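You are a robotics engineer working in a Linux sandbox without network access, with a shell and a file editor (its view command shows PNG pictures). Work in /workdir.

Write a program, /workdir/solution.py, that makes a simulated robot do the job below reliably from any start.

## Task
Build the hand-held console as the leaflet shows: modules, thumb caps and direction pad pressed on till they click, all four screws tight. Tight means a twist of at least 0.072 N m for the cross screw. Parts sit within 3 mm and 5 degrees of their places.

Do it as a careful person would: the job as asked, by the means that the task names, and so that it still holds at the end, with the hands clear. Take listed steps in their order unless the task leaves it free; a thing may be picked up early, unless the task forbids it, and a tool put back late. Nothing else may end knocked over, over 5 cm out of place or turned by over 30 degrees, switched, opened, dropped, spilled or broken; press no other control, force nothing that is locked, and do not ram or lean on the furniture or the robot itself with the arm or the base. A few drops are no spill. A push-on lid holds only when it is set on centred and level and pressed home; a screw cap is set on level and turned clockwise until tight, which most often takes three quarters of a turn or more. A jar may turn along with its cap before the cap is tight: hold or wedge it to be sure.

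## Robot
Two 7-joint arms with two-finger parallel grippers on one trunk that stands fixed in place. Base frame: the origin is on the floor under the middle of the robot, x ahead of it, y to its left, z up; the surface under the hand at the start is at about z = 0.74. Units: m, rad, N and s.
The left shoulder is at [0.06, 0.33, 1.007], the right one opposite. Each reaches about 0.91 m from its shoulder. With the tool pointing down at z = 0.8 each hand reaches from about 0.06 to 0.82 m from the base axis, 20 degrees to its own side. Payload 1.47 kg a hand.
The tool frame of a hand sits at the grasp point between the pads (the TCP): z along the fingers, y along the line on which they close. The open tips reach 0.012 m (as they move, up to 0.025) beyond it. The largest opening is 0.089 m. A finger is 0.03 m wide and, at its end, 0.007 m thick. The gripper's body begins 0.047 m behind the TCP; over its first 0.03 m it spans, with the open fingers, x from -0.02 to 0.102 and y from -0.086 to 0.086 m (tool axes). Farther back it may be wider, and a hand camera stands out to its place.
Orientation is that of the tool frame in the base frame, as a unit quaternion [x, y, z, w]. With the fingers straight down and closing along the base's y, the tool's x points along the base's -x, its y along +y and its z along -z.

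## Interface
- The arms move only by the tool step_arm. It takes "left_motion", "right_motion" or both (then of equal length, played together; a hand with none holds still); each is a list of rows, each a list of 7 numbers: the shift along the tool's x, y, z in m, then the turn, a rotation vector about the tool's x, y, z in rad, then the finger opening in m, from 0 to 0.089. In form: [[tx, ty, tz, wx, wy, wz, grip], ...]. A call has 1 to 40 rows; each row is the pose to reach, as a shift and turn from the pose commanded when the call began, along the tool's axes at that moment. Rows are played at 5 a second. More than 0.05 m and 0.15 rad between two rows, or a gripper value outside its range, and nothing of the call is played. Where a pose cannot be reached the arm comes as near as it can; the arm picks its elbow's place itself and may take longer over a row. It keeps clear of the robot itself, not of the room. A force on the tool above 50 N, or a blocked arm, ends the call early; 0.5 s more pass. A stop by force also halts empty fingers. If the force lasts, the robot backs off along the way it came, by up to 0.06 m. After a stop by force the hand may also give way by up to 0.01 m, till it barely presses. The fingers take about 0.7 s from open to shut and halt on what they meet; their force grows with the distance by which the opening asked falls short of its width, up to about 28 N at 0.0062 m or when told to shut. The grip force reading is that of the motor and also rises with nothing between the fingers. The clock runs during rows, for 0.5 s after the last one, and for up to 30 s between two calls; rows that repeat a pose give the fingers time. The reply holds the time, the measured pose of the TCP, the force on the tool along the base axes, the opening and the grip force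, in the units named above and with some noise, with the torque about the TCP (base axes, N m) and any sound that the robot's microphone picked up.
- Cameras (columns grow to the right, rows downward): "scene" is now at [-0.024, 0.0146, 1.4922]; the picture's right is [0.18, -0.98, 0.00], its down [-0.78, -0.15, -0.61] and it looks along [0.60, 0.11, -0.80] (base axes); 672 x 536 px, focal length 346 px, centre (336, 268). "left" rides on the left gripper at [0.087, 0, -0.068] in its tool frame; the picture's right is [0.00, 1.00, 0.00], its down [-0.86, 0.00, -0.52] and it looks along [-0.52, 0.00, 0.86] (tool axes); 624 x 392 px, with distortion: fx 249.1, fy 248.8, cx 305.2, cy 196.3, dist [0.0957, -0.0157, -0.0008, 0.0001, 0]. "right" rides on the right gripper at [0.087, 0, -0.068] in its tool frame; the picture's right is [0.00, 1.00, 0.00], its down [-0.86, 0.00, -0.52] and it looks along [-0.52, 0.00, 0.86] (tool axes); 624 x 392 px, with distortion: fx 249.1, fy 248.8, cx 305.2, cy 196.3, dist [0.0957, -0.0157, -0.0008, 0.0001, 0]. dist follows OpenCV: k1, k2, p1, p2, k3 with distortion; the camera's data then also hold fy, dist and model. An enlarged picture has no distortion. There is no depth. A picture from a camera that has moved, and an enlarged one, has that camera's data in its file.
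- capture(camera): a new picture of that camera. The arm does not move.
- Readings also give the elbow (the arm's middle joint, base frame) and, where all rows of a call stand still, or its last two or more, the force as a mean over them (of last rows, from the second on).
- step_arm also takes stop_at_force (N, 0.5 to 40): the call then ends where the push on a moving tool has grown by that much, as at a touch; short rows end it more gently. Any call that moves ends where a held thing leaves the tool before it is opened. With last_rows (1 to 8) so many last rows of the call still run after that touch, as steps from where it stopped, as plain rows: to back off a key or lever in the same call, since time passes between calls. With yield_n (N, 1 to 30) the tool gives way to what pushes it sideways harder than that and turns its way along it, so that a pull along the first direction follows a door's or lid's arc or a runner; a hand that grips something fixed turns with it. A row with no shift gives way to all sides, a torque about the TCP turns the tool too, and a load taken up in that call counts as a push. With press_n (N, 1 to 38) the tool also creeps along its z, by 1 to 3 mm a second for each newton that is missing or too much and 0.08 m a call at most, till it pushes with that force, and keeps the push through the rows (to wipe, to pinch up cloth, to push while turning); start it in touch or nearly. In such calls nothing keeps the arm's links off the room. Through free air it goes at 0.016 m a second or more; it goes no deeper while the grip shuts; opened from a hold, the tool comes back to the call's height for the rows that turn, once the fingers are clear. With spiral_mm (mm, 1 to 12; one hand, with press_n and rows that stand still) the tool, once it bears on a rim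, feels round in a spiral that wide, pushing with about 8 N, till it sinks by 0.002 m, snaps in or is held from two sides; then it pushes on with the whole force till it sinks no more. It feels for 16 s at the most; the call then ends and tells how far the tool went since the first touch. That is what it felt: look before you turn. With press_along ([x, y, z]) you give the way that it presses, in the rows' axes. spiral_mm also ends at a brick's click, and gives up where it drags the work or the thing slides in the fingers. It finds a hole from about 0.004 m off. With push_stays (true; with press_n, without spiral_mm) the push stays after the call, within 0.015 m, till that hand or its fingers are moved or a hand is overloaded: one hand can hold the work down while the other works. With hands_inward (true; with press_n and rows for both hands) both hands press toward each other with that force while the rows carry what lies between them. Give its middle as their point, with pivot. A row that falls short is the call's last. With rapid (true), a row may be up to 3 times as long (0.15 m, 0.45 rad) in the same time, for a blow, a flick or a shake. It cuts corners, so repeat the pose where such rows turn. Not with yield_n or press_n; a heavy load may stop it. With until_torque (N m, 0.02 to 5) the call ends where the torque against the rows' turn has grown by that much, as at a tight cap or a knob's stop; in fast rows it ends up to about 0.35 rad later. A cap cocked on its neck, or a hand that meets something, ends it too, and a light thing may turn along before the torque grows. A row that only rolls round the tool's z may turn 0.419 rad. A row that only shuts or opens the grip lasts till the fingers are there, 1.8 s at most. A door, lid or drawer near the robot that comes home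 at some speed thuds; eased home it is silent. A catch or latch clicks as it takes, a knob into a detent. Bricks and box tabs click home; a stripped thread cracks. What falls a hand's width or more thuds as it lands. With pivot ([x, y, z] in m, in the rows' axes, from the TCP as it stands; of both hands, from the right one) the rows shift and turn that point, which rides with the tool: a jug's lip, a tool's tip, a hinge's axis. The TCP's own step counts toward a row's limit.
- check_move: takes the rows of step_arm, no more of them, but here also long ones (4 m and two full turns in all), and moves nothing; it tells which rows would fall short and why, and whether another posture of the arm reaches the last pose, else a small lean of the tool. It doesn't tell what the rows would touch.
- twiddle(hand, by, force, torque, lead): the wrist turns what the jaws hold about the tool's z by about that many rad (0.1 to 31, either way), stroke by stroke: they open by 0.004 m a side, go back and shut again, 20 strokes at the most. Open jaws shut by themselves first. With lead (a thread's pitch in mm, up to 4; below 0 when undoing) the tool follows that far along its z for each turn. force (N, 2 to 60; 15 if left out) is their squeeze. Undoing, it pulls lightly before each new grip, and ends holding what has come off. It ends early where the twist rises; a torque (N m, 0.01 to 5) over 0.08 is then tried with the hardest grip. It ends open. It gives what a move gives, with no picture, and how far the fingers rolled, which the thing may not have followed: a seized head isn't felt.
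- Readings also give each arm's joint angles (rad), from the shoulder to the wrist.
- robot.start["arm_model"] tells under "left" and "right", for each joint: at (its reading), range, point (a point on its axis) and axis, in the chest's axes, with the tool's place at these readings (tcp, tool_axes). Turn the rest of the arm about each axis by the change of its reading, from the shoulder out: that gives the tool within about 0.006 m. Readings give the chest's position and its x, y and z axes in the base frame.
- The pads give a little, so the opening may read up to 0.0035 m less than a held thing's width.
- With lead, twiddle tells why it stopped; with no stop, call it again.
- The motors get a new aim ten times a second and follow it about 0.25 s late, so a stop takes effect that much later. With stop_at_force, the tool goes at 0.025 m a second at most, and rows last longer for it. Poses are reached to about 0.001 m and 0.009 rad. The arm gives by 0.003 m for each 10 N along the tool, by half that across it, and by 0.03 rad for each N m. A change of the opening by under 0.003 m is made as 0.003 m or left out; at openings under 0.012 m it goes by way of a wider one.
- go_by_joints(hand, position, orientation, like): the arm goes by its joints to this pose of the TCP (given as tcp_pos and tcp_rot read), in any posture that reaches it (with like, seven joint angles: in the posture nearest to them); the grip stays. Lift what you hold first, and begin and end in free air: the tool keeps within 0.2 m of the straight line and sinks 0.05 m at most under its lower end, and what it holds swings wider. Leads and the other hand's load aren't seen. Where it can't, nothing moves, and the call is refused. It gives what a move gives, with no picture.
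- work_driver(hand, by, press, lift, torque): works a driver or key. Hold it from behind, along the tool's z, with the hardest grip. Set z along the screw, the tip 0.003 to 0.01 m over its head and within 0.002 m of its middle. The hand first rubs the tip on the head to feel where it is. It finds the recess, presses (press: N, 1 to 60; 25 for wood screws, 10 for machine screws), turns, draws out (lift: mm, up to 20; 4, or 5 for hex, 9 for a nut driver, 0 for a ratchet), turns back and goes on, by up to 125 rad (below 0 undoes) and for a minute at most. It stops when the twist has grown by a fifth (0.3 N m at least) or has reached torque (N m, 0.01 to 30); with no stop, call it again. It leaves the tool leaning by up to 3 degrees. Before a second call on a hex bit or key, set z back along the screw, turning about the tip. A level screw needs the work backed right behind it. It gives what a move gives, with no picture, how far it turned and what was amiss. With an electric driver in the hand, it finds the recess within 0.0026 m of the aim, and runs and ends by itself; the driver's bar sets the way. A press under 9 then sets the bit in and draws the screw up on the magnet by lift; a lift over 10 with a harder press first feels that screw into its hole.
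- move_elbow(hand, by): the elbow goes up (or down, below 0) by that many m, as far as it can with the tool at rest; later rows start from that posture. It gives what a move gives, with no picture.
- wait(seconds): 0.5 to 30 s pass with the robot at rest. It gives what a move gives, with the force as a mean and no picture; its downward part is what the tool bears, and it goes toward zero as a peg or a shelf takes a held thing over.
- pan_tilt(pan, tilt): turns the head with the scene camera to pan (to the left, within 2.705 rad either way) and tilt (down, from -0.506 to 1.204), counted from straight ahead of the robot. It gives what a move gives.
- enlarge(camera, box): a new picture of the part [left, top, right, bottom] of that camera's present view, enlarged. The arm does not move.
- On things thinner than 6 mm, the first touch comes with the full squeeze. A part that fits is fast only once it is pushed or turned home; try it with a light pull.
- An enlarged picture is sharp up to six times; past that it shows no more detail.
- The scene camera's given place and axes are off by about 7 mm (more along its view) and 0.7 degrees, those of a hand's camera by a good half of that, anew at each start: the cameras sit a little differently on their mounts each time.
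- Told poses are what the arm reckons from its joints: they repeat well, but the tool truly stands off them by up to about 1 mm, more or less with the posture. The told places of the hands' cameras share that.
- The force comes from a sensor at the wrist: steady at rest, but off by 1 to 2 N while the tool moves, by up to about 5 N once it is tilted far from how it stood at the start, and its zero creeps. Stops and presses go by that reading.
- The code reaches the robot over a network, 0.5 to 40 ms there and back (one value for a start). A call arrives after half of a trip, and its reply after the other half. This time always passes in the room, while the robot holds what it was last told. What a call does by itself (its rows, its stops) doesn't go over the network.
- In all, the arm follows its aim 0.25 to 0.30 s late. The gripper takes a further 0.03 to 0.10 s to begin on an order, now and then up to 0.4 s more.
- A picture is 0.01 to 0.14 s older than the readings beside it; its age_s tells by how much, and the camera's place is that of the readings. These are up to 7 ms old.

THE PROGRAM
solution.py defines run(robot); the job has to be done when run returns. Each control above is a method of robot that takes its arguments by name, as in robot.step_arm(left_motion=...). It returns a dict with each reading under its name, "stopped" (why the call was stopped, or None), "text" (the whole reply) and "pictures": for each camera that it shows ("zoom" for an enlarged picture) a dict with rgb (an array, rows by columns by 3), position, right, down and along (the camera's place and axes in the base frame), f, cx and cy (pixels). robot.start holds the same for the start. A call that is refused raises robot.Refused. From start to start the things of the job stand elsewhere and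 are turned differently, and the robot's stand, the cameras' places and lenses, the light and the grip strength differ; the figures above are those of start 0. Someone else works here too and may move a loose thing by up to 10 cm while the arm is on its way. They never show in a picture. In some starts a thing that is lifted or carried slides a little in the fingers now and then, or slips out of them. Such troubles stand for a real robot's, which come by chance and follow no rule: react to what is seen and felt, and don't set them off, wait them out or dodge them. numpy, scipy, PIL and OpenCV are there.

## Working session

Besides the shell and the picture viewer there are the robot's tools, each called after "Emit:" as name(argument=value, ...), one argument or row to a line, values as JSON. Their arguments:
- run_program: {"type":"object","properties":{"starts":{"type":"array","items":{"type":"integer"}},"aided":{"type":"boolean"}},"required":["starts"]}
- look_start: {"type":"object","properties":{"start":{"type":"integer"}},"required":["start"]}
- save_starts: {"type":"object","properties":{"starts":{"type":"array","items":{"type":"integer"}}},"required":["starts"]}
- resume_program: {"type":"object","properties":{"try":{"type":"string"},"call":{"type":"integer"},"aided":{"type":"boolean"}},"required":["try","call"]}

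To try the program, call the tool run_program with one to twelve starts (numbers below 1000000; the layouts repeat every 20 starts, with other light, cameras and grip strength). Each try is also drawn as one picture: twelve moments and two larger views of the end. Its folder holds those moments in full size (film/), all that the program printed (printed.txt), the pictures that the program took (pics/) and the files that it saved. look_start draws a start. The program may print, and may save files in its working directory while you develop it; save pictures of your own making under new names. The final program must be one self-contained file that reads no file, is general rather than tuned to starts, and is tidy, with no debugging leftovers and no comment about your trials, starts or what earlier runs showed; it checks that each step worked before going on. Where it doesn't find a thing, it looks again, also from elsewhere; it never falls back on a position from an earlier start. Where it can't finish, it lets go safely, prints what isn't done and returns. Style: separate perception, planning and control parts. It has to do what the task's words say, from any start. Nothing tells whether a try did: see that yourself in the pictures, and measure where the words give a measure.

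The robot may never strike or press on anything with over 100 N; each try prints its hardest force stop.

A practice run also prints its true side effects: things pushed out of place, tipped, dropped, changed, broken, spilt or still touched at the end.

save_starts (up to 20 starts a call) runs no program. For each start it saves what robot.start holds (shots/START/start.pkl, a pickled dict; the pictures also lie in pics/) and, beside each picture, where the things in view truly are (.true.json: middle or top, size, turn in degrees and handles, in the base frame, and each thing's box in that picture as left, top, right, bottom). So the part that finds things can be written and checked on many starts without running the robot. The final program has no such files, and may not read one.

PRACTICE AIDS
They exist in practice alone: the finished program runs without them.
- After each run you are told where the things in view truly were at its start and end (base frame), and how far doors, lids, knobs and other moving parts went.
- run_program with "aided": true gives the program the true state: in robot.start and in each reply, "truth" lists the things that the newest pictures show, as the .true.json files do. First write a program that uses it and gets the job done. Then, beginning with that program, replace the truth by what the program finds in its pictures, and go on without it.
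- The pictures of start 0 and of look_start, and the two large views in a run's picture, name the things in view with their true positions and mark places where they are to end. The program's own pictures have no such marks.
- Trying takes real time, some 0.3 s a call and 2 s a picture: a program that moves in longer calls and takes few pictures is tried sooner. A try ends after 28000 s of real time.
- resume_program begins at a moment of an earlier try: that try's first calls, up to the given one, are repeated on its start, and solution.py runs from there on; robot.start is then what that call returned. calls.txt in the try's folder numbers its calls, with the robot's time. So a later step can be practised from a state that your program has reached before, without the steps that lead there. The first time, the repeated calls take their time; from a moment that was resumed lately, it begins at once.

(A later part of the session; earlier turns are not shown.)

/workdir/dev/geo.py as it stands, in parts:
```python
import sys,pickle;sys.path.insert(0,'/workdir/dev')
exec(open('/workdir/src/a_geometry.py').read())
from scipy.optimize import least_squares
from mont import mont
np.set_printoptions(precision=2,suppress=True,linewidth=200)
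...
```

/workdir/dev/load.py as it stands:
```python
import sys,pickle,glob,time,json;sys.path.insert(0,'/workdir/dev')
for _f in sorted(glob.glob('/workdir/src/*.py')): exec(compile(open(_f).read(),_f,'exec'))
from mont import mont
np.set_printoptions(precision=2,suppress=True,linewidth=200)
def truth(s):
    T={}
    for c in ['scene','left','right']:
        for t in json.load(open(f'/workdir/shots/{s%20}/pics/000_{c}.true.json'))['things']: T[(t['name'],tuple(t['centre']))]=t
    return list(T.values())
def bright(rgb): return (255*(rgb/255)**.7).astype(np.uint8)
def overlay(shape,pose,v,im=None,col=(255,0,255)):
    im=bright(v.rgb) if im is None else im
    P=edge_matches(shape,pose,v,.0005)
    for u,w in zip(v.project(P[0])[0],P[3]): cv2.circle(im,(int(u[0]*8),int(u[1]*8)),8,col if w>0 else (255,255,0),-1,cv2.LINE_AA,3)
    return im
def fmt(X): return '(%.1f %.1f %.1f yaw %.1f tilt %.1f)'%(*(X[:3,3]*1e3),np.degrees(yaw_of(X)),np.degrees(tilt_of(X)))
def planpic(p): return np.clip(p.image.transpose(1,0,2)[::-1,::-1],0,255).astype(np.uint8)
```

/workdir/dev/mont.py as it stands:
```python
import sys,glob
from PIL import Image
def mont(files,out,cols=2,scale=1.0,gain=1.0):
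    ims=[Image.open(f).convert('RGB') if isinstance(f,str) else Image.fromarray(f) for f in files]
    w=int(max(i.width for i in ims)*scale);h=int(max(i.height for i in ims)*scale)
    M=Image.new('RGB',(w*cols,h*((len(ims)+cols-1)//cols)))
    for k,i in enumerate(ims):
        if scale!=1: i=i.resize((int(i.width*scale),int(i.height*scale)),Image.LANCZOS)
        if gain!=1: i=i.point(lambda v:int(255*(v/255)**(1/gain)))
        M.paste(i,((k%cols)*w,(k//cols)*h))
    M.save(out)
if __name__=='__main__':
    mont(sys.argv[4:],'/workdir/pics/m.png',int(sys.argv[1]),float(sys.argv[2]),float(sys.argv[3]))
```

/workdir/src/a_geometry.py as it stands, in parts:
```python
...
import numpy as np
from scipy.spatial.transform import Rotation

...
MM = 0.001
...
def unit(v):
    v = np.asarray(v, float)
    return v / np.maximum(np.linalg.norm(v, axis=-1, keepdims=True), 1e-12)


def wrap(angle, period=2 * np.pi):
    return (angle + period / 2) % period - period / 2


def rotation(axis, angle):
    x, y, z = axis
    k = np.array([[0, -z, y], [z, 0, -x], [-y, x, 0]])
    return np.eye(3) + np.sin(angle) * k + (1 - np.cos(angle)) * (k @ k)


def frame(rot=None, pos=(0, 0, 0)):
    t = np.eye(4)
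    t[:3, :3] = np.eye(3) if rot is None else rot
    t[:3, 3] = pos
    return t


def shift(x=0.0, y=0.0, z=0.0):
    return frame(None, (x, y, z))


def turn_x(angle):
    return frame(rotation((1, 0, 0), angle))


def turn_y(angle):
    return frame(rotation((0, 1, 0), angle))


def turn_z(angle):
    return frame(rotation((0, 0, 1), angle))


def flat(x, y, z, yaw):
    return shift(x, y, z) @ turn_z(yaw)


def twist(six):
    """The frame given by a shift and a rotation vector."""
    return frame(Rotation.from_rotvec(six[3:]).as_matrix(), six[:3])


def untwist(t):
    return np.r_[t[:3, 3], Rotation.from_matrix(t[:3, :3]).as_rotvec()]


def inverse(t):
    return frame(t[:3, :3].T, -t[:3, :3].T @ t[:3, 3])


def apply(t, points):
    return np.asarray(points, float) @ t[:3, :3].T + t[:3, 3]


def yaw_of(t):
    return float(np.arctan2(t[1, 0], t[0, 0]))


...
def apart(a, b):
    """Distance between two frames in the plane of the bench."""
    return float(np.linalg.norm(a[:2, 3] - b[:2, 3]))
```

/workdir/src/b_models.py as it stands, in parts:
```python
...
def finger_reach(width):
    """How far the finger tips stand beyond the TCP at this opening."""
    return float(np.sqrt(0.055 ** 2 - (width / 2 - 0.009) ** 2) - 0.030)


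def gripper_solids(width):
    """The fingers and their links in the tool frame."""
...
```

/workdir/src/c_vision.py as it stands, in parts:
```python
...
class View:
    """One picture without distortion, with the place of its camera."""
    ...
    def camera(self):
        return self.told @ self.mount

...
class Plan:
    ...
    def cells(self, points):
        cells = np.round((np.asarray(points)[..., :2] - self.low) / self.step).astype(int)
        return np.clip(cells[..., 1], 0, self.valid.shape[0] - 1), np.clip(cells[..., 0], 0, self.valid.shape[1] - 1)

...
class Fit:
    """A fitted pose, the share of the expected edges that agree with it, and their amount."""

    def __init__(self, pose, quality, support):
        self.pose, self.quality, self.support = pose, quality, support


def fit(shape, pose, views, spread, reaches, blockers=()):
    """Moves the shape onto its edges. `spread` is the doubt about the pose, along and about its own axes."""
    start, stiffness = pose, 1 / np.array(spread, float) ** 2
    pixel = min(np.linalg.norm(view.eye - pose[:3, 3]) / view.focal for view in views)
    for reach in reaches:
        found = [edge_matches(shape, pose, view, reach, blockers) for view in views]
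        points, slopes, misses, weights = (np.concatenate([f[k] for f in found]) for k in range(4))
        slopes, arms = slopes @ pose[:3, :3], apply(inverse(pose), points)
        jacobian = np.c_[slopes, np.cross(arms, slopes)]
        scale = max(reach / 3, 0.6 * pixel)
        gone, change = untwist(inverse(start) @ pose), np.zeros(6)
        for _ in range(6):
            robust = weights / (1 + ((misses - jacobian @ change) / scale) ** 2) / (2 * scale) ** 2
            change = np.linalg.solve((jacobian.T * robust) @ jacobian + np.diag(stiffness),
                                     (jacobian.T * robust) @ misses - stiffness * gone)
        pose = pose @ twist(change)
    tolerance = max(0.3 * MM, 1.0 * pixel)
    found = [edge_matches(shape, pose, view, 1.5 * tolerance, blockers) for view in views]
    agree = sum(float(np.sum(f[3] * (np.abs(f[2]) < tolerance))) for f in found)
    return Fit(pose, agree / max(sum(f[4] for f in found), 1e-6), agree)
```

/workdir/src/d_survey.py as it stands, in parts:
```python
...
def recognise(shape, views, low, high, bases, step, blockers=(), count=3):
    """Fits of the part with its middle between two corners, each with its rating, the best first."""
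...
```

```bash
cd /workdir; python3 - <<'E'
import re
p='src/c_vision.py';s=open(p).read()
s=s.replace('''    """A fitted pose, the share of the expected edges that agree with it, and their amount."""

    def __init__(self, pose, quality, support):
        self.pose, self.quality, self.support = pose, quality, support
''','''    """A fitted pose, the share and the amount of the expected edges that agree with it, and its covariance."""

    def __init__(self, pose, quality, support, covariance):
        self.pose, self.quality, self.support, self.covariance = pose, quality, support, covariance
''')
s=s.replace('''            change = np.linalg.solve((jacobian.T * robust) @ jacobian + np.diag(stiffness),
                                     (jacobian.T * robust) @ misses - stiffness * gone)
''','''            normal = (jacobian.T * robust) @ jacobian + np.diag(stiffness)
            change = np.linalg.solve(normal, (jacobian.T * robust) @ misses - stiffness * gone)
''')
s=s.replace('''    return Fit(pose, agree / max(sum(f[4] for f in found), 1e-6), agree)
''','''    return Fit(pose, agree / max(sum(f[4] for f in found), 1e-6), agree, np.linalg.inv(normal))


def camera_mount(sightings):
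    """How a hand's camera truly sits against its told place, from fits of one still part seen from many sides.

    A sighting is the told camera frame, the mount assumed so far and the fit. Returns the mount, the part's
    pose and how far each sighting is left from it.
    """
    told = [sighting[0] for sighting in sightings]
    seen = [inverse(camera @ mount) @ result.pose for camera, mount, result in sightings]
    posture = np.diag([0.15 * MM] * 3 + [0.001] * 3) ** 2
    weights = [np.linalg.cholesky(np.linalg.inv(result.covariance + posture)).T for _, _, result in sightings]
    start = sightings[0][2].pose

    def gaps(unknown):
        part = start @ twist(unknown[6:])
        return [untwist(inverse(camera @ twist(unknown[:6]) @ local) @ part) for camera, local in zip(told, seen)]

    def misses(unknown):
        scaled = [weight @ gap for weight, gap in zip(weights, gaps(unknown))]
        return np.concatenate([*scaled, unknown[:6] / ([0.005] * 3 + [0.008] * 3)])

    unknown = least_squares(misses, np.zeros(12), x_scale=0.001, loss="soft_l1").x
    return twist(unknown[:6]), start @ twist(unknown[6:]), [np.linalg.norm(gap[:3]) for gap in gaps(unknown)]
''')
open(p,'w').write(s)
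p='src/a_geometry.py';s=open(p).read()
s=s.replace("from scipy.spatial","from scipy.optimize import least_squares\nfrom scipy.spatial")
open(p,'w').write(s)
E
cat > dev/x5.py <<'E'
exec(open('/workdir/dev/load.py').read())
D=pickle.load(open('dev/views0.pkl','rb'))
CAM=frame(np.c_[[0,1,0],[-.8557,0,-.5175],[-.5175,0,.8557]],[.087,0,-.068])
M0={'left':twist(np.array([-1.72,-2.18,-4.49,3.03,2.42,-2.03])*1e-3),'right':twist(np.array([-0.59,0.21,-3.44,0.78,-3.35,-4.15])*1e-3)}
for side in('left','right'):
  for mode in('cam','tcp'):
    G={}
    for p in D:
        if p['tag']=='back' and p['side']==side: G.setdefault(tuple(p['q']),[]).append(p)
    S=[]
    for ps in G.values():
        T=frame(ps[0]['R'],ps[0]['p'])
        V=[View(p,M0[side],[(gripper_solids(p['w']),T)]) for p in ps]
        r=recognise(BACK,V,(.56,.095),(.585,.12),[.74],.001,count=1)[0][1]
        r=fit(BACK,r.pose,V,[.005]*3+[.02]*3,[.0015,.001,.0006,.0004])
        told=V[0].told
        if mode=='tcp':
            t2=T@CAM; r.pose=t2@inverse(told)@r.pose; told=t2
        S.append((told,M0[side],r))
    M,X,g=camera_mount(S)
    print(side,mode,untwist(M)*1e3,fmt(X),np.array(g)*1e3,[round(s[2].quality,2) for s in S])
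print(np.sqrt(np.diag(S[0][2].covariance))*1e3)
E
python3 dev/x5.py
```

```text
left cam [-0.95 -2.28 -4.48  2.47 -0.7   4.66] (574.1 106.1 739.8 yaw -91.9 tilt 0.0) [0.25 0.26 0.15 0.21 0.04 0.3 ] [0.84, 0.8, 0.89, 0.85, 0.87, 0.83]
left tcp [-0.8  -2.3  -3.6   2.6  -1.77  5.74] (573.2 106.6 739.0 yaw -92.0 tilt 0.0) [0.26 0.01 0.09 0.11 0.09 0.37] [0.84, 0.8, 0.89, 0.85, 0.87, 0.83]
right cam [-0.76  0.66 -3.76  1.6  -2.68 -3.45] (571.5 107.8 738.9 yaw -91.9 tilt 0.1) [0.5  0.19 0.33 0.14 0.17] [0.81, 0.9, 0.89, 0.92, 0.88]
right tcp [-0.79  1.06 -3.57  2.   -3.21 -3.04] (571.8 108.3 739.9 yaw -91.9 tilt 0.0) [0.18 0.16 0.36 0.16 0.2 ] [0.81, 0.9, 0.89, 0.92, 0.88]
[0.04 0.03 0.08 2.77 1.15 0.42]
```

```bash
cd /workdir; cat > dev/x5.py <<'E'
exec(open('/workdir/dev/load.py').read())
D=pickle.load(open('dev/views0.pkl','rb'))
CAM=frame(np.c_[[0,1,0],[-.8557,0,-.5175],[-.5175,0,.8557]],[.087,0,-.068])
M0={'left':twist(np.array([-1.72,-2.18,-4.49,3.03,2.42,-2.03])*1e-3),'right':twist(np.array([-0.59,0.21,-3.44,0.78,-3.35,-4.15])*1e-3)}
for tag,sh,c,z in(('back',BACK,(.573,.107),.74),('board',BOARD,(.687,.122),.754),('front',FRONT,(.445,.411),.74)):
  side='left'
  G={}
  for p in D:
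      if p['tag']==tag and p['side']==side: G.setdefault(tuple(p['q']),[]).append(p)
  R=[]
  for ps in G.values():
      T=frame(ps[0]['R'],ps[0]['p'])
      V=[View(p,M0[side],[(gripper_solids(p['w']),T)]) for p in ps]
      r=recognise(sh,V,np.array(c)-.01,np.array(c)+.01,[z],.001,count=1)[0][1]
      r=fit(sh,r.pose,V,[.005]*3+[.02]*3,[.0015,.001,.0006,.0004]);R.append((V[0].told,T@CAM,r))
  for mode in('cam','tcp'):
    S=[]
    for told,t2,r in R:
        if mode=='tcp':
            r=Fit(t2@inverse(told)@r.pose,r.quality,r.support,r.covariance); told=t2
        S.append((told,M0[side],r))
    M,X,g=camera_mount(S)
    print(tag,mode,untwist(M)*1e3,fmt(X),np.array(g)*1e3,[round(s[2].quality,2) for s in S])
    print('    yaw res',[round(1e3*wrap(yaw_of(s[0]@M@inverse(s[0]@s[1])@s[2].pose)-yaw_of(X)),1) for s in S])
for p in D[::9]:
    T=frame(p['R'],p['p'])@CAM;W=frame(np.c_[p['right'],p['down'],p['along']],p['position'])
    print(p['side'],Rotation.from_matrix(W[:3,:3]@T[:3,:3].T).as_rotvec()*1e3)
E
python3 dev/x5.py
```

```text
back cam [-0.95 -2.28 -4.48  2.47 -0.7   4.66] (574.1 106.1 739.8 yaw -91.9 tilt 0.0) [0.25 0.26 0.15 0.21 0.04 0.3 ] [0.84, 0.8, 0.89, 0.85, 0.87, 0.83]
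    yaw res [0.0, -0.5, -0.2, 0.4, -0.3, 0.3]
back tcp [-0.8  -2.3  -3.6   2.6  -1.77  5.74] (573.2 106.6 739.0 yaw -92.0 tilt 0.0) [0.26 0.01 0.09 0.11 0.09 0.37] [0.84, 0.8, 0.89, 0.85, 0.87, 0.83]
    yaw res [0.4, -0.6, 1.2, -0.0, -0.4, -0.8]
board cam [-0.88 -2.37 -4.44  2.36 -0.87  5.23] (688.2 121.0 754.3 yaw -89.6 tilt 0.0) [0.13 0.14 0.21 0.16 0.21 0.28] [0.94, 0.92, 0.93, 0.91, 0.91, 0.88]
    yaw res [-0.0, -0.5, -0.1, 1.5, -0.2, -0.1]
board tcp [-0.88 -2.07 -4.17  2.29 -1.    4.62] (687.3 121.4 754.2 yaw -89.5 tilt 0.0) [0.26 0.22 0.08 0.22 0.32 0.12] [0.94, 0.92, 0.93, 0.91, 0.91, 0.88]
    yaw res [0.8, 0.1, -1.0, 1.9, 0.2, -1.4]
front cam [-1.29 -2.08 -4.8   2.65  0.81  1.86] (447.0 409.8 740.5 yaw -63.1 tilt 0.0) [0.34 0.36 0.2  0.21 0.23 0.07] [0.88, 0.99, 0.97, 0.95, 0.96, 0.96]
    yaw res [-0.8, 0.7, -0.8, 0.1, -0.0, 0.5]
front tcp [-1.09 -1.95 -4.09  2.19 -0.1   3.47] (446.0 410.5 740.0 yaw -63.2 tilt 0.0) [0.09 0.12 0.11 0.18 0.23 0.11] [0.88, 0.99, 0.97, 0.95, 0.96, 0.96]
    yaw res [-0.2, 0.8, -2.1, -0.8, 0.4, 1.0]
left [ 2.05 -0.88 -0.59]
left [ 1.57  0.55 -0.01]
left [ 1.95 -0.96 -0.72]
left [-0.07 -1.46 -0.53]
left [ 1.33  0.29 -0.57]
left [-0.02  0.72  0.74]
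left [ 2.04 -0.99  1.67]
left [-0.25  0.11  0.45]
right [-0.35  0.25  0.8 ]
right [0.98 1.   0.19]
right [ 1.46 -0.4   0.21]
right [ 1.82 -1.03 -0.52]
right [ 2.12  0.84 -0.48]
```

```bash
cd /workdir
cat > src/e_planning.py <<'E'


# ======================================================================== planning: arms and grips

DOWN = np.diag([1.0, -1.0, -1.0, 1.0])
CAMERA_LEAN = np.arctan2(0.5175, 0.8557)
CAMERA = shift(0.087, 0, -0.068) @ turn_y(-CAMERA_LEAN) @ turn_z(np.pi / 2)
WIDE_OPEN = 0.089
BENCH = 0.74
ABOVE_ALL = BENCH + 0.066
BODY = np.array([(x, y, z) for x in (-0.025, 0.105) for y in (-0.086, 0, 0.086) for z in (-0.047, -0.08)]
                + [(0.125, y, z) for y in (-0.05, 0.05) for z in (-0.06, -0.12)]
                + [(x, y, z) for x in (-0.04, 0.04) for y in (-0.04, 0.04) for z in (-0.12, -0.18, -0.24, -0.3)])


def finger_points(width):
    """Points on the outside of both fingers, in the tool frame."""
    half, tip = width / 2, finger_reach(width)
    ends = [(x, y, 0.0 if abs(x) < 0.014 else -0.002) for x in np.linspace(-0.015, 0.015, 11) for y in (0, 0.0035, 0.007)]
    backs = [(x, 0.0145, z) for x in np.linspace(-0.0095, 0.0095, 5) for z in (-0.009, -0.02)]
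    return np.array([(x, side * (half + y), tip + z) for x, y, z in ends + backs for side in (-1, 1)])


def corners_of(shape):
    return np.array(list(itertools.product((-0.5, 0.5), (-0.5, 0.5), (0, 1)))) * shape.size


def equivalents(shape, pose, steps=12):
    """The poses in which the part looks the same."""
    period = shape.period or 2 * np.pi / steps
    return [pose @ turn_z(k * period) for k in range(int(round(2 * np.pi / period)))]


class Kinematics:
    """One arm's joints, from the model that the robot gives."""

    def __init__(self, model, chest):
        self.axes = unit(model["axis"]) @ chest[:3, :3].T
        self.points = apply(chest, model["point"])
        self.at = np.array(model["at"])
        self.low, self.high = np.array(model["range"]).T
        self.tool = chest @ frame(Rotation.from_matrix(np.array(model["tool_axes"]).T).as_matrix(), model["tcp"])
        self.shoulder = self.points[0]

    def forward(self, joints):
        """The tool's pose, and a point on each joint's axis with that axis."""
        rot, pos = np.eye(3), np.zeros(3)
        points, axes = np.empty((7, 3)), np.empty((7, 3))
        for k, (point, axis, angle) in enumerate(zip(self.points, self.axes, joints - self.at)):
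            points[k], axes[k] = rot @ point + pos, rot @ axis
            rot = rot @ rotation(axis, angle)
            pos = points[k] - rot @ point
        return frame(rot, pos) @ self.tool, points, axes

    def seed(self, pose):
        wrist = pose[:3, 3] - 0.247 * pose[:3, 2] - self.shoulder
        joints = np.array([np.sign(self.axes[0, 2]) * np.arctan2(wrist[1], wrist[0]), 0.3, 0, 1.5, 0, 1.3, 0])
        tool, _, axes = self.forward(joints)
        rest = tool[:3, :3].T @ pose[:3, :3]
        joints[6] = np.arctan2(rest[1, 0] - rest[0, 1], rest[0, 0] + rest[1, 1]) * np.sign(axes[6] @ tool[:3, 2])
        return joints

    def solve(self, pose, seed=None):
        """Joint angles for the pose, with the elbow up; None where there are none."""
        if np.linalg.norm(pose[:3, 3] - 0.2 * pose[:3, 2] - self.shoulder) > 0.79:
            return None
        joints = self.seed(pose) if seed is None else np.array(seed, float)
        for _ in range(50):
            tool, points, axes = self.forward(joints)
            miss = np.r_[pose[:3, 3] - tool[:3, 3], 0.3 * Rotation.from_matrix(pose[:3, :3] @ tool[:3, :3].T).as_rotvec(),
                         -0.004 * joints[2]]
            jacobian = np.vstack([np.cross(axes, tool[:3, 3] - points).T, 0.3 * axes.T, 0.004 * np.eye(7)[2]])
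            change = np.linalg.solve(jacobian.T @ jacobian + 1e-5 * np.eye(7), jacobian.T @ miss)
            joints = wrap(joints + change * min(1.0, 0.4 / max(np.abs(change).max(), 1e-9)))
            joints[3] = np.clip(joints[3] % (2 * np.pi), 0.45, 3.3) if joints[3] < -2 else max(joints[3], 0.45)
            if np.abs(change).max() < 1e-3:
                break
        within = np.all((joints > self.low + 0.03) & (joints < self.high - 0.03))
        return joints if within and np.linalg.norm(miss[:6]) < 1 * MM else None

    def strain(self, pose):
        """How awkward the pose is for the arm; infinite where it should not be tried."""
        joints = self.solve(pose)
        if joints is None:
            return np.inf
        room = np.minimum(joints - self.low, self.high - joints)
        if joints[3] < 0.6 or room.min() < 0.1:
            return np.inf
        return float(3 * np.clip(0.5 - room, 0, None).sum() + 3 * max(0.0, 1.0 - joints[3])
                     + 2 * max(0.0, 0.35 - abs(joints[5])) + 0.1 * abs(joints[6]) + 0.1 * abs(joints[4]))

    def route(self, start, goal, depth=3):
        """Postures between which joint motion keeps the tool near the straight line."""
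        middle = self.forward((start + goal) / 2)[0]
        straight = (self.forward(start)[0][:3, 3] + self.forward(goal)[0][:3, 3]) / 2
        away = middle[:3, 3] - straight
        if depth and (np.linalg.norm(away) > 0.06 or away[2] < -0.008):
            via = self.solve(frame(middle[:3, :3], straight), (start + goal) / 2)
            if via is not None:
                return self.route(start, via, depth - 1) + self.route(via, goal, depth - 1)
        return [goal]


class Room:
    """What the hands have to keep off: the bench and the leaflet at its back."""

    def __init__(self):
        self.foot = flat(0.78, 0.1, BENCH, 0)

    def gap(self, points):
        """The least distance from the points to the leaflet's face."""
        return float(-apply(inverse(self.foot @ turn_y(LEAFLET_LEAN)), points)[:, 0].max())

    def admits(self, tool, width):
        body = apply(tool, BODY)
        return (body[:, 2].min() > BENCH + 0.035 and self.gap(body) > 0.008
                and self.gap(apply(tool, finger_points(width))) > 0.003)


class Grip:
    """A way to take a part: where the finger tips are in the part's frame, and how far apart.

    At a yaw of zero the fingers close along the part's y. A lean turns the tool about that line, a roll across it.
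    """

    def __init__(self, x, y, tips, yaw, width, play=12, lean=0.0, roll=0.0):
        self.place, self.yaw, self.width, self.lean, self.roll = np.array([x, y, tips]) * MM, yaw, width * MM, lean, roll
        self.opening = min(WIDE_OPEN, self.width + play * MM)
        tool = shift(*self.place) @ turn_z(yaw) @ DOWN @ turn_y(lean) @ turn_x(roll) @ shift(z=-finger_reach(self.width))
        lowest = apply(tool, finger_points(self.width))[:, 2].min()
        self.tool = shift(z=self.place[2] - lowest) @ tool

    def leaning(self, lean, roll=0.0, tips=None):
        x, y, z = self.place / MM
        return Grip(x, y, z if tips is None else tips, self.yaw, self.width / MM, (self.opening - self.width) / MM,
                    lean, roll)


def either_way(x, y, tips, yaw, width, play=12):
    return [Grip(x, y, tips, yaw + turn, width, play) for turn in (0, np.pi)]


def looking_at(point, distance, yaw, slant=0.0):
    """The tool's pose at which the camera has the point a little above the middle of its picture.

    Without a slant the camera is right over the point; with one it stands off to the tool's x.
    """
    rot = turn_z(yaw) @ DOWN @ turn_y(CAMERA_LEAN - 0.17 - slant)
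    sight = (rot @ CAMERA)[:3, :3] @ [0, -np.sin(0.17), np.cos(0.17)]
    return frame(rot[:3, :3], np.asarray(point) - distance * sight - rot[:3, :3] @ CAMERA[:3, 3])


def spread_out(poses, count):
    """Some of the poses, as differently turned as can be."""
    turns = Rotation.from_matrix([pose[:3, :3] for pose in poses])
    axes = np.array([pose[:3, 2] for pose in poses])
    nearest, chosen = np.full(len(poses), np.inf), [0]
    while len(chosen) < min(count, len(poses)):
        last = chosen[-1]
        other = (turns * turns[last].inv()).magnitude() + np.linalg.norm(axes - axes[last], axis=1)
        nearest = np.minimum(nearest, other)
        chosen.append(int(np.argmax(nearest)))
    return [poses[k] for k in chosen]


def free_places(survey, room, size, margin, yaws):
    """Level poses at which a thing of this size stands on bare bench, with the room left round each."""
    places = np.stack(np.meshgrid(np.arange(0.28, 0.68, 0.008), np.arange(-0.3, 0.45, 0.008)), axis=-1).reshape(-1, 2)
    radius = min(size[1] / 2, 0.014)
    xs, ys = (np.linspace(radius - s / 2, s / 2 - radius, int(s / 0.012) + 1) for s in size[:2])
    spots = np.array([(x, y, 0) for x in xs for y in ys])
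    for yaw in yaws:
        spare = room[survey.plan.cells(places[:, None] + apply(turn_z(yaw), spots)[:, :2])].min(axis=1) - radius
        yield yaw, places[spare > margin], spare[spare > margin]


def work_spot(survey, seen_at, shoulders):
    """Where the back shell is best built on: within the reach of one hand for sure, and of both if possible."""
    room = survey.room(without=[(BACK, seen_at)])
    best = np.inf, seen_at
    here = [(yaw_of(seen_at), seen_at[None, :2, 3], np.array([0.012]))]
    options = free_places(survey, room, BACK.size, 0.012, yaw_of(seen_at) + np.radians(np.arange(-90, 90, 10)))
    for moved, (yaw, places, spare) in enumerate(itertools.chain(here, options)):
        if not len(places):
            continue
        corners = places[:, None] + apply(turn_z(yaw), corners_of(BACK)[::2] * 0.9)[:, :2]
        reach = np.array([np.linalg.norm(corners - shoulder[:2], axis=2) for shoulder in shoulders])
        beyond = np.clip(reach - 0.64, 0, None).max(axis=2) + np.clip(0.33 - reach, 0, None).max(axis=2)
        cost = (30 * beyond.min(axis=0) + 8 * beyond.max(axis=0) + 10 * np.clip(0.03 - spare, 0, None)
                + 0.1 * abs(wrap(yaw - yaw_of(seen_at))) + 0.15 * bool(moved))
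        if cost.min() < best[0]:
            best = cost.min(), flat(*places[np.argmin(cost)], seen_at[2, 3], yaw)
    return best[1]
E
cat > src/f_control.py <<'E'


# ======================================================================== control

class Setback(Exception):
    """Something did not go as planned; the step may be tried again."""


class Camera:
    """Takes enlarged pictures of the place that matters."""

    def __init__(self, robot, name, picture):
        self.robot, self.name = robot, name
        self.focal = float(picture["f"])
        self.centre = np.array([picture["cx"], picture["cy"]])
        self.size = np.array(picture["rgb"].shape[1::-1], float)

    def boxes(self, pose, points, pixel, most):
        """At most so many boxes that cover the points, as near to the wanted pixel size as that allows."""
        local = apply(inverse(pose), points)
        local = local[local[:, 2] > 0.03]
        if not len(local):
            return []
        spots = local[:, :2] / local[:, 2:] * self.focal + self.centre
        low, high = (np.clip(corner, 0, self.size) for corner in (spots.min(axis=0), spots.max(axis=0)))
        zoom = np.clip(np.median(local[:, 2]) / (self.focal * pixel), 1, 6)
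        while True:
            side = self.size / zoom
            counts = np.maximum(np.ceil((high - low - 0.05 * side) / (0.95 * side)), 1).astype(int)
            if counts.prod() <= most or zoom == 1:
                break
            zoom = max(1, zoom * 0.95)
        starts = [np.clip(np.linspace(a, b - s, n) if n > 1 else [(a + b - s) / 2], 0, limit - s)
                  for a, b, s, n, limit in zip(low, high, side, counts, self.size)]
        return [[float(v) for v in (x, y, x + side[0], y + side[1])] for y in starts[1] for x in starts[0]]

    def pictures(self, pose, points, pixel, most):
        return [self.robot.enlarge(camera=self.name, box=box)["pictures"]["zoom"]
                for box in self.boxes(pose, points, pixel, most)]


class Hand:
    """One arm with its gripper and camera. Its pose is reckoned in the same frame as its pictures."""

    def __init__(self, robot, side, room):
        start = robot.start
        self.robot, self.side, self.room = robot, side, room
        self.arm = Kinematics(start["arm_model"][side], frame(np.array(start["chest axes"]).T, start["chest position"]))
        self.camera = Camera(robot, side, start["pictures"][side])
        self.mount, self.calibrated = np.eye(4), False
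        self.bias = np.eye(4)
        self.bench = BENCH
        self.parked = False
        self.load = None
        self.note(start)
        self.opening = self.width

    def note(self, reply):
        def reading(name):
            return reply[f"{self.side}_{name}"]
        self.reading = frame(Rotation.from_quat(reading("tcp_rot")).as_matrix(), reading("tcp_pos"))
        self.joints = np.array(reading("joint angles"))
        self.force, self.moment = np.array(reading("force")), np.array(reading("moment"))
        self.width = float(reading("grip_width"))
        self.stopped, self.text = reply.get("stopped"), reply.get("text", "")

    @property
    def pose(self):
        return frame(self.bias[:3, :3] @ self.reading[:3, :3], self.reading[:3, 3] + self.bias[:3, 3])

    def photograph(self, points, pixel=0.15 * MM, most=1):
        pictures = self.camera.pictures(self.pose @ CAMERA @ self.mount, points, pixel, most)
        views = [View(picture, self.mount) for picture in pictures]
        if not views:
            raise Setback("the place is out of the camera's sight")
        tool = views[0].told @ inverse(CAMERA)
        self.bias = frame(tool[:3, :3] @ self.reading[:3, :3].T, tool[:3, 3] - self.reading[:3, 3])
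        for view in views:
            view.covers = [(gripper_solids(self.width), tool)]
        return views

    def outline(self):
        """Points on the fingers and on what they hold, in the tool frame."""
        points = finger_points(max(self.opening, self.width))
        return points if self.load is None else np.r_[points, apply(self.load.hold, corners_of(self.load.shape))]

    def check_load(self):
        if self.load is not None and (self.width < self.load.width - 3.5 * MM or "left the" in (self.stopped or "")):
            shape, self.load = self.load.shape, None
            raise Setback(f"the {shape.name} slipped out of the fingers")

    def play(self, steps, **options):
        """Plays rows, each a shift and turn from the present pose."""
        rows = [[*map(float, step), float(self.opening)] for step in steps]
        self.parked = False
        self.note(self.robot.step_arm(**{f"{self.side}_motion": rows}, **options))
        self.check_load()

    def rest(self):
        """Stands still for a moment, which gives a steady force reading."""
        self.play([np.zeros(6)] * 2)
        return self.force

    def glide(self, target, pace=0.02, **options):
        """Goes straight to the target, by at most `pace` in a row. Tells whether it came there unstopped."""
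        while True:
            way = untwist(inverse(self.pose) @ target)
            count = int(max(1, np.ceil(np.linalg.norm(way[:3]) / pace), np.ceil(np.linalg.norm(way[3:]) / 0.12)))
            self.play([way * (k + 1) / count for k in range(min(count, 40))], **options)
            if self.stopped or count <= 40:
                return not self.stopped

    def settle(self, target, points=((0, 0, 0.025),), tolerance=0.22 * MM):
        """Corrects the pose until the given points of the tool are over their places."""
        for _ in range(5):
            miss = apply(target, points) - apply(self.pose, points)
            if np.linalg.norm(miss[:, :2], axis=1).max() < tolerance and np.abs(miss[:, 2]).max() < 0.6 * MM:
                break
            if not self.glide(target, 0.008):
                raise Setback("the hand met something")

    def set_fingers(self, opening):
        self.opening = float(np.clip(opening, 0, WIDE_OPEN))
        self.play([np.zeros(6)] * 2)

    def raised(self, pose):
        """The pose, lifted until the fingers and their load pass over everything on the bench."""
        return shift(z=max(0.0, ABOVE_ALL - apply(pose, self.outline())[:, 2].min())) @ pose

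    def rise(self):
        above = self.raised(self.pose)
        if above[2, 3] - self.pose[2, 3] > 0.004:
            self.glide(above, 0.015)

    def swing(self, goal):
        """Goes by the joints to a pose in free air, drawing back from the leaflet on the way if need be."""
        points = np.r_[BODY, self.outline()]
        for back in (0, 0.05, 0.1, 0.16):
            stations = [shift(-back) @ pose for pose in (self.pose, goal) if back and pose[0, 3] > 0.5] + [goal]
            postures = [self.joints]
            for station in stations:
                joints = self.arm.solve(station)
                postures += [] if joints is None else self.arm.route(postures[-1], joints)
            if joints is None:
                raise Setback("the arm does not reach there")
            gaps = [self.room.gap(apply(self.arm.forward(a + (b - a) * s)[0], points))
                    for a, b in zip(postures, postures[1:]) for s in np.linspace(0, 1, 9)]
            if min(gaps) > min(0.02, gaps[0] - 0.002, gaps[-1] - 0.002):
                break
        self.parked = False
        for joints in postures[1:]:
            pose = goal if joints is postures[-1] else self.arm.forward(joints)[0]
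            quaternion = Rotation.from_matrix(self.bias[:3, :3].T @ pose[:3, :3]).as_quat()
            try:
                self.note(self.robot.go_by_joints(hand=self.side, position=(pose[:3, 3] - self.bias[:3, 3]).tolist(),
                                                  orientation=quaternion.tolist(), like=joints.tolist()))
            except self.robot.Refused as refusal:
                raise Setback(f"the move was refused ({refusal})")
            self.check_load()
            if self.stopped:
                raise Setback(f"the arm was stopped ({self.stopped})")

    def travel(self, target):
        """Rises, crosses over to the target and comes down to it."""
        self.rise()
        above = self.raised(target)
        way = untwist(inverse(self.pose) @ above)
        if np.linalg.norm(way[:3]) < 0.13 and np.linalg.norm(way[3:]) < 0.4:
            self.glide(above, 0.03)
        else:
            self.swing(above)
        if above[2, 3] - target[2, 3] > 1 * MM and not self.glide(target, 0.01, stop_at_force=5):
            raise Setback("the hand met something on its way down")

    def park(self):
        """Takes the arm out of the other's way and out of the head camera's sight."""
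        if not self.parked:
            side = np.sign(self.arm.shoulder[1])
            self.travel(flat(0.2, side * 0.68, 1.0, side * 1.2) @ DOWN)
            self.parked = True

    def feel_down(self, distance, force=3.0, pace=0.6 * MM):
        """Goes down slowly until it touches. Tells whether it did."""
        return not self.glide(shift(z=-distance) @ self.pose, pace, stop_at_force=force)

    def let_go(self, opening):
        self.load = None
        self.set_fingers(opening)


class Load:
    """A part between the fingers: its pose in the tool frame and the opening that it gives."""

    def __init__(self, shape, hold, width):
        self.shape, self.hold, self.width = shape, hold, width
E
```

```text
(no output)
```

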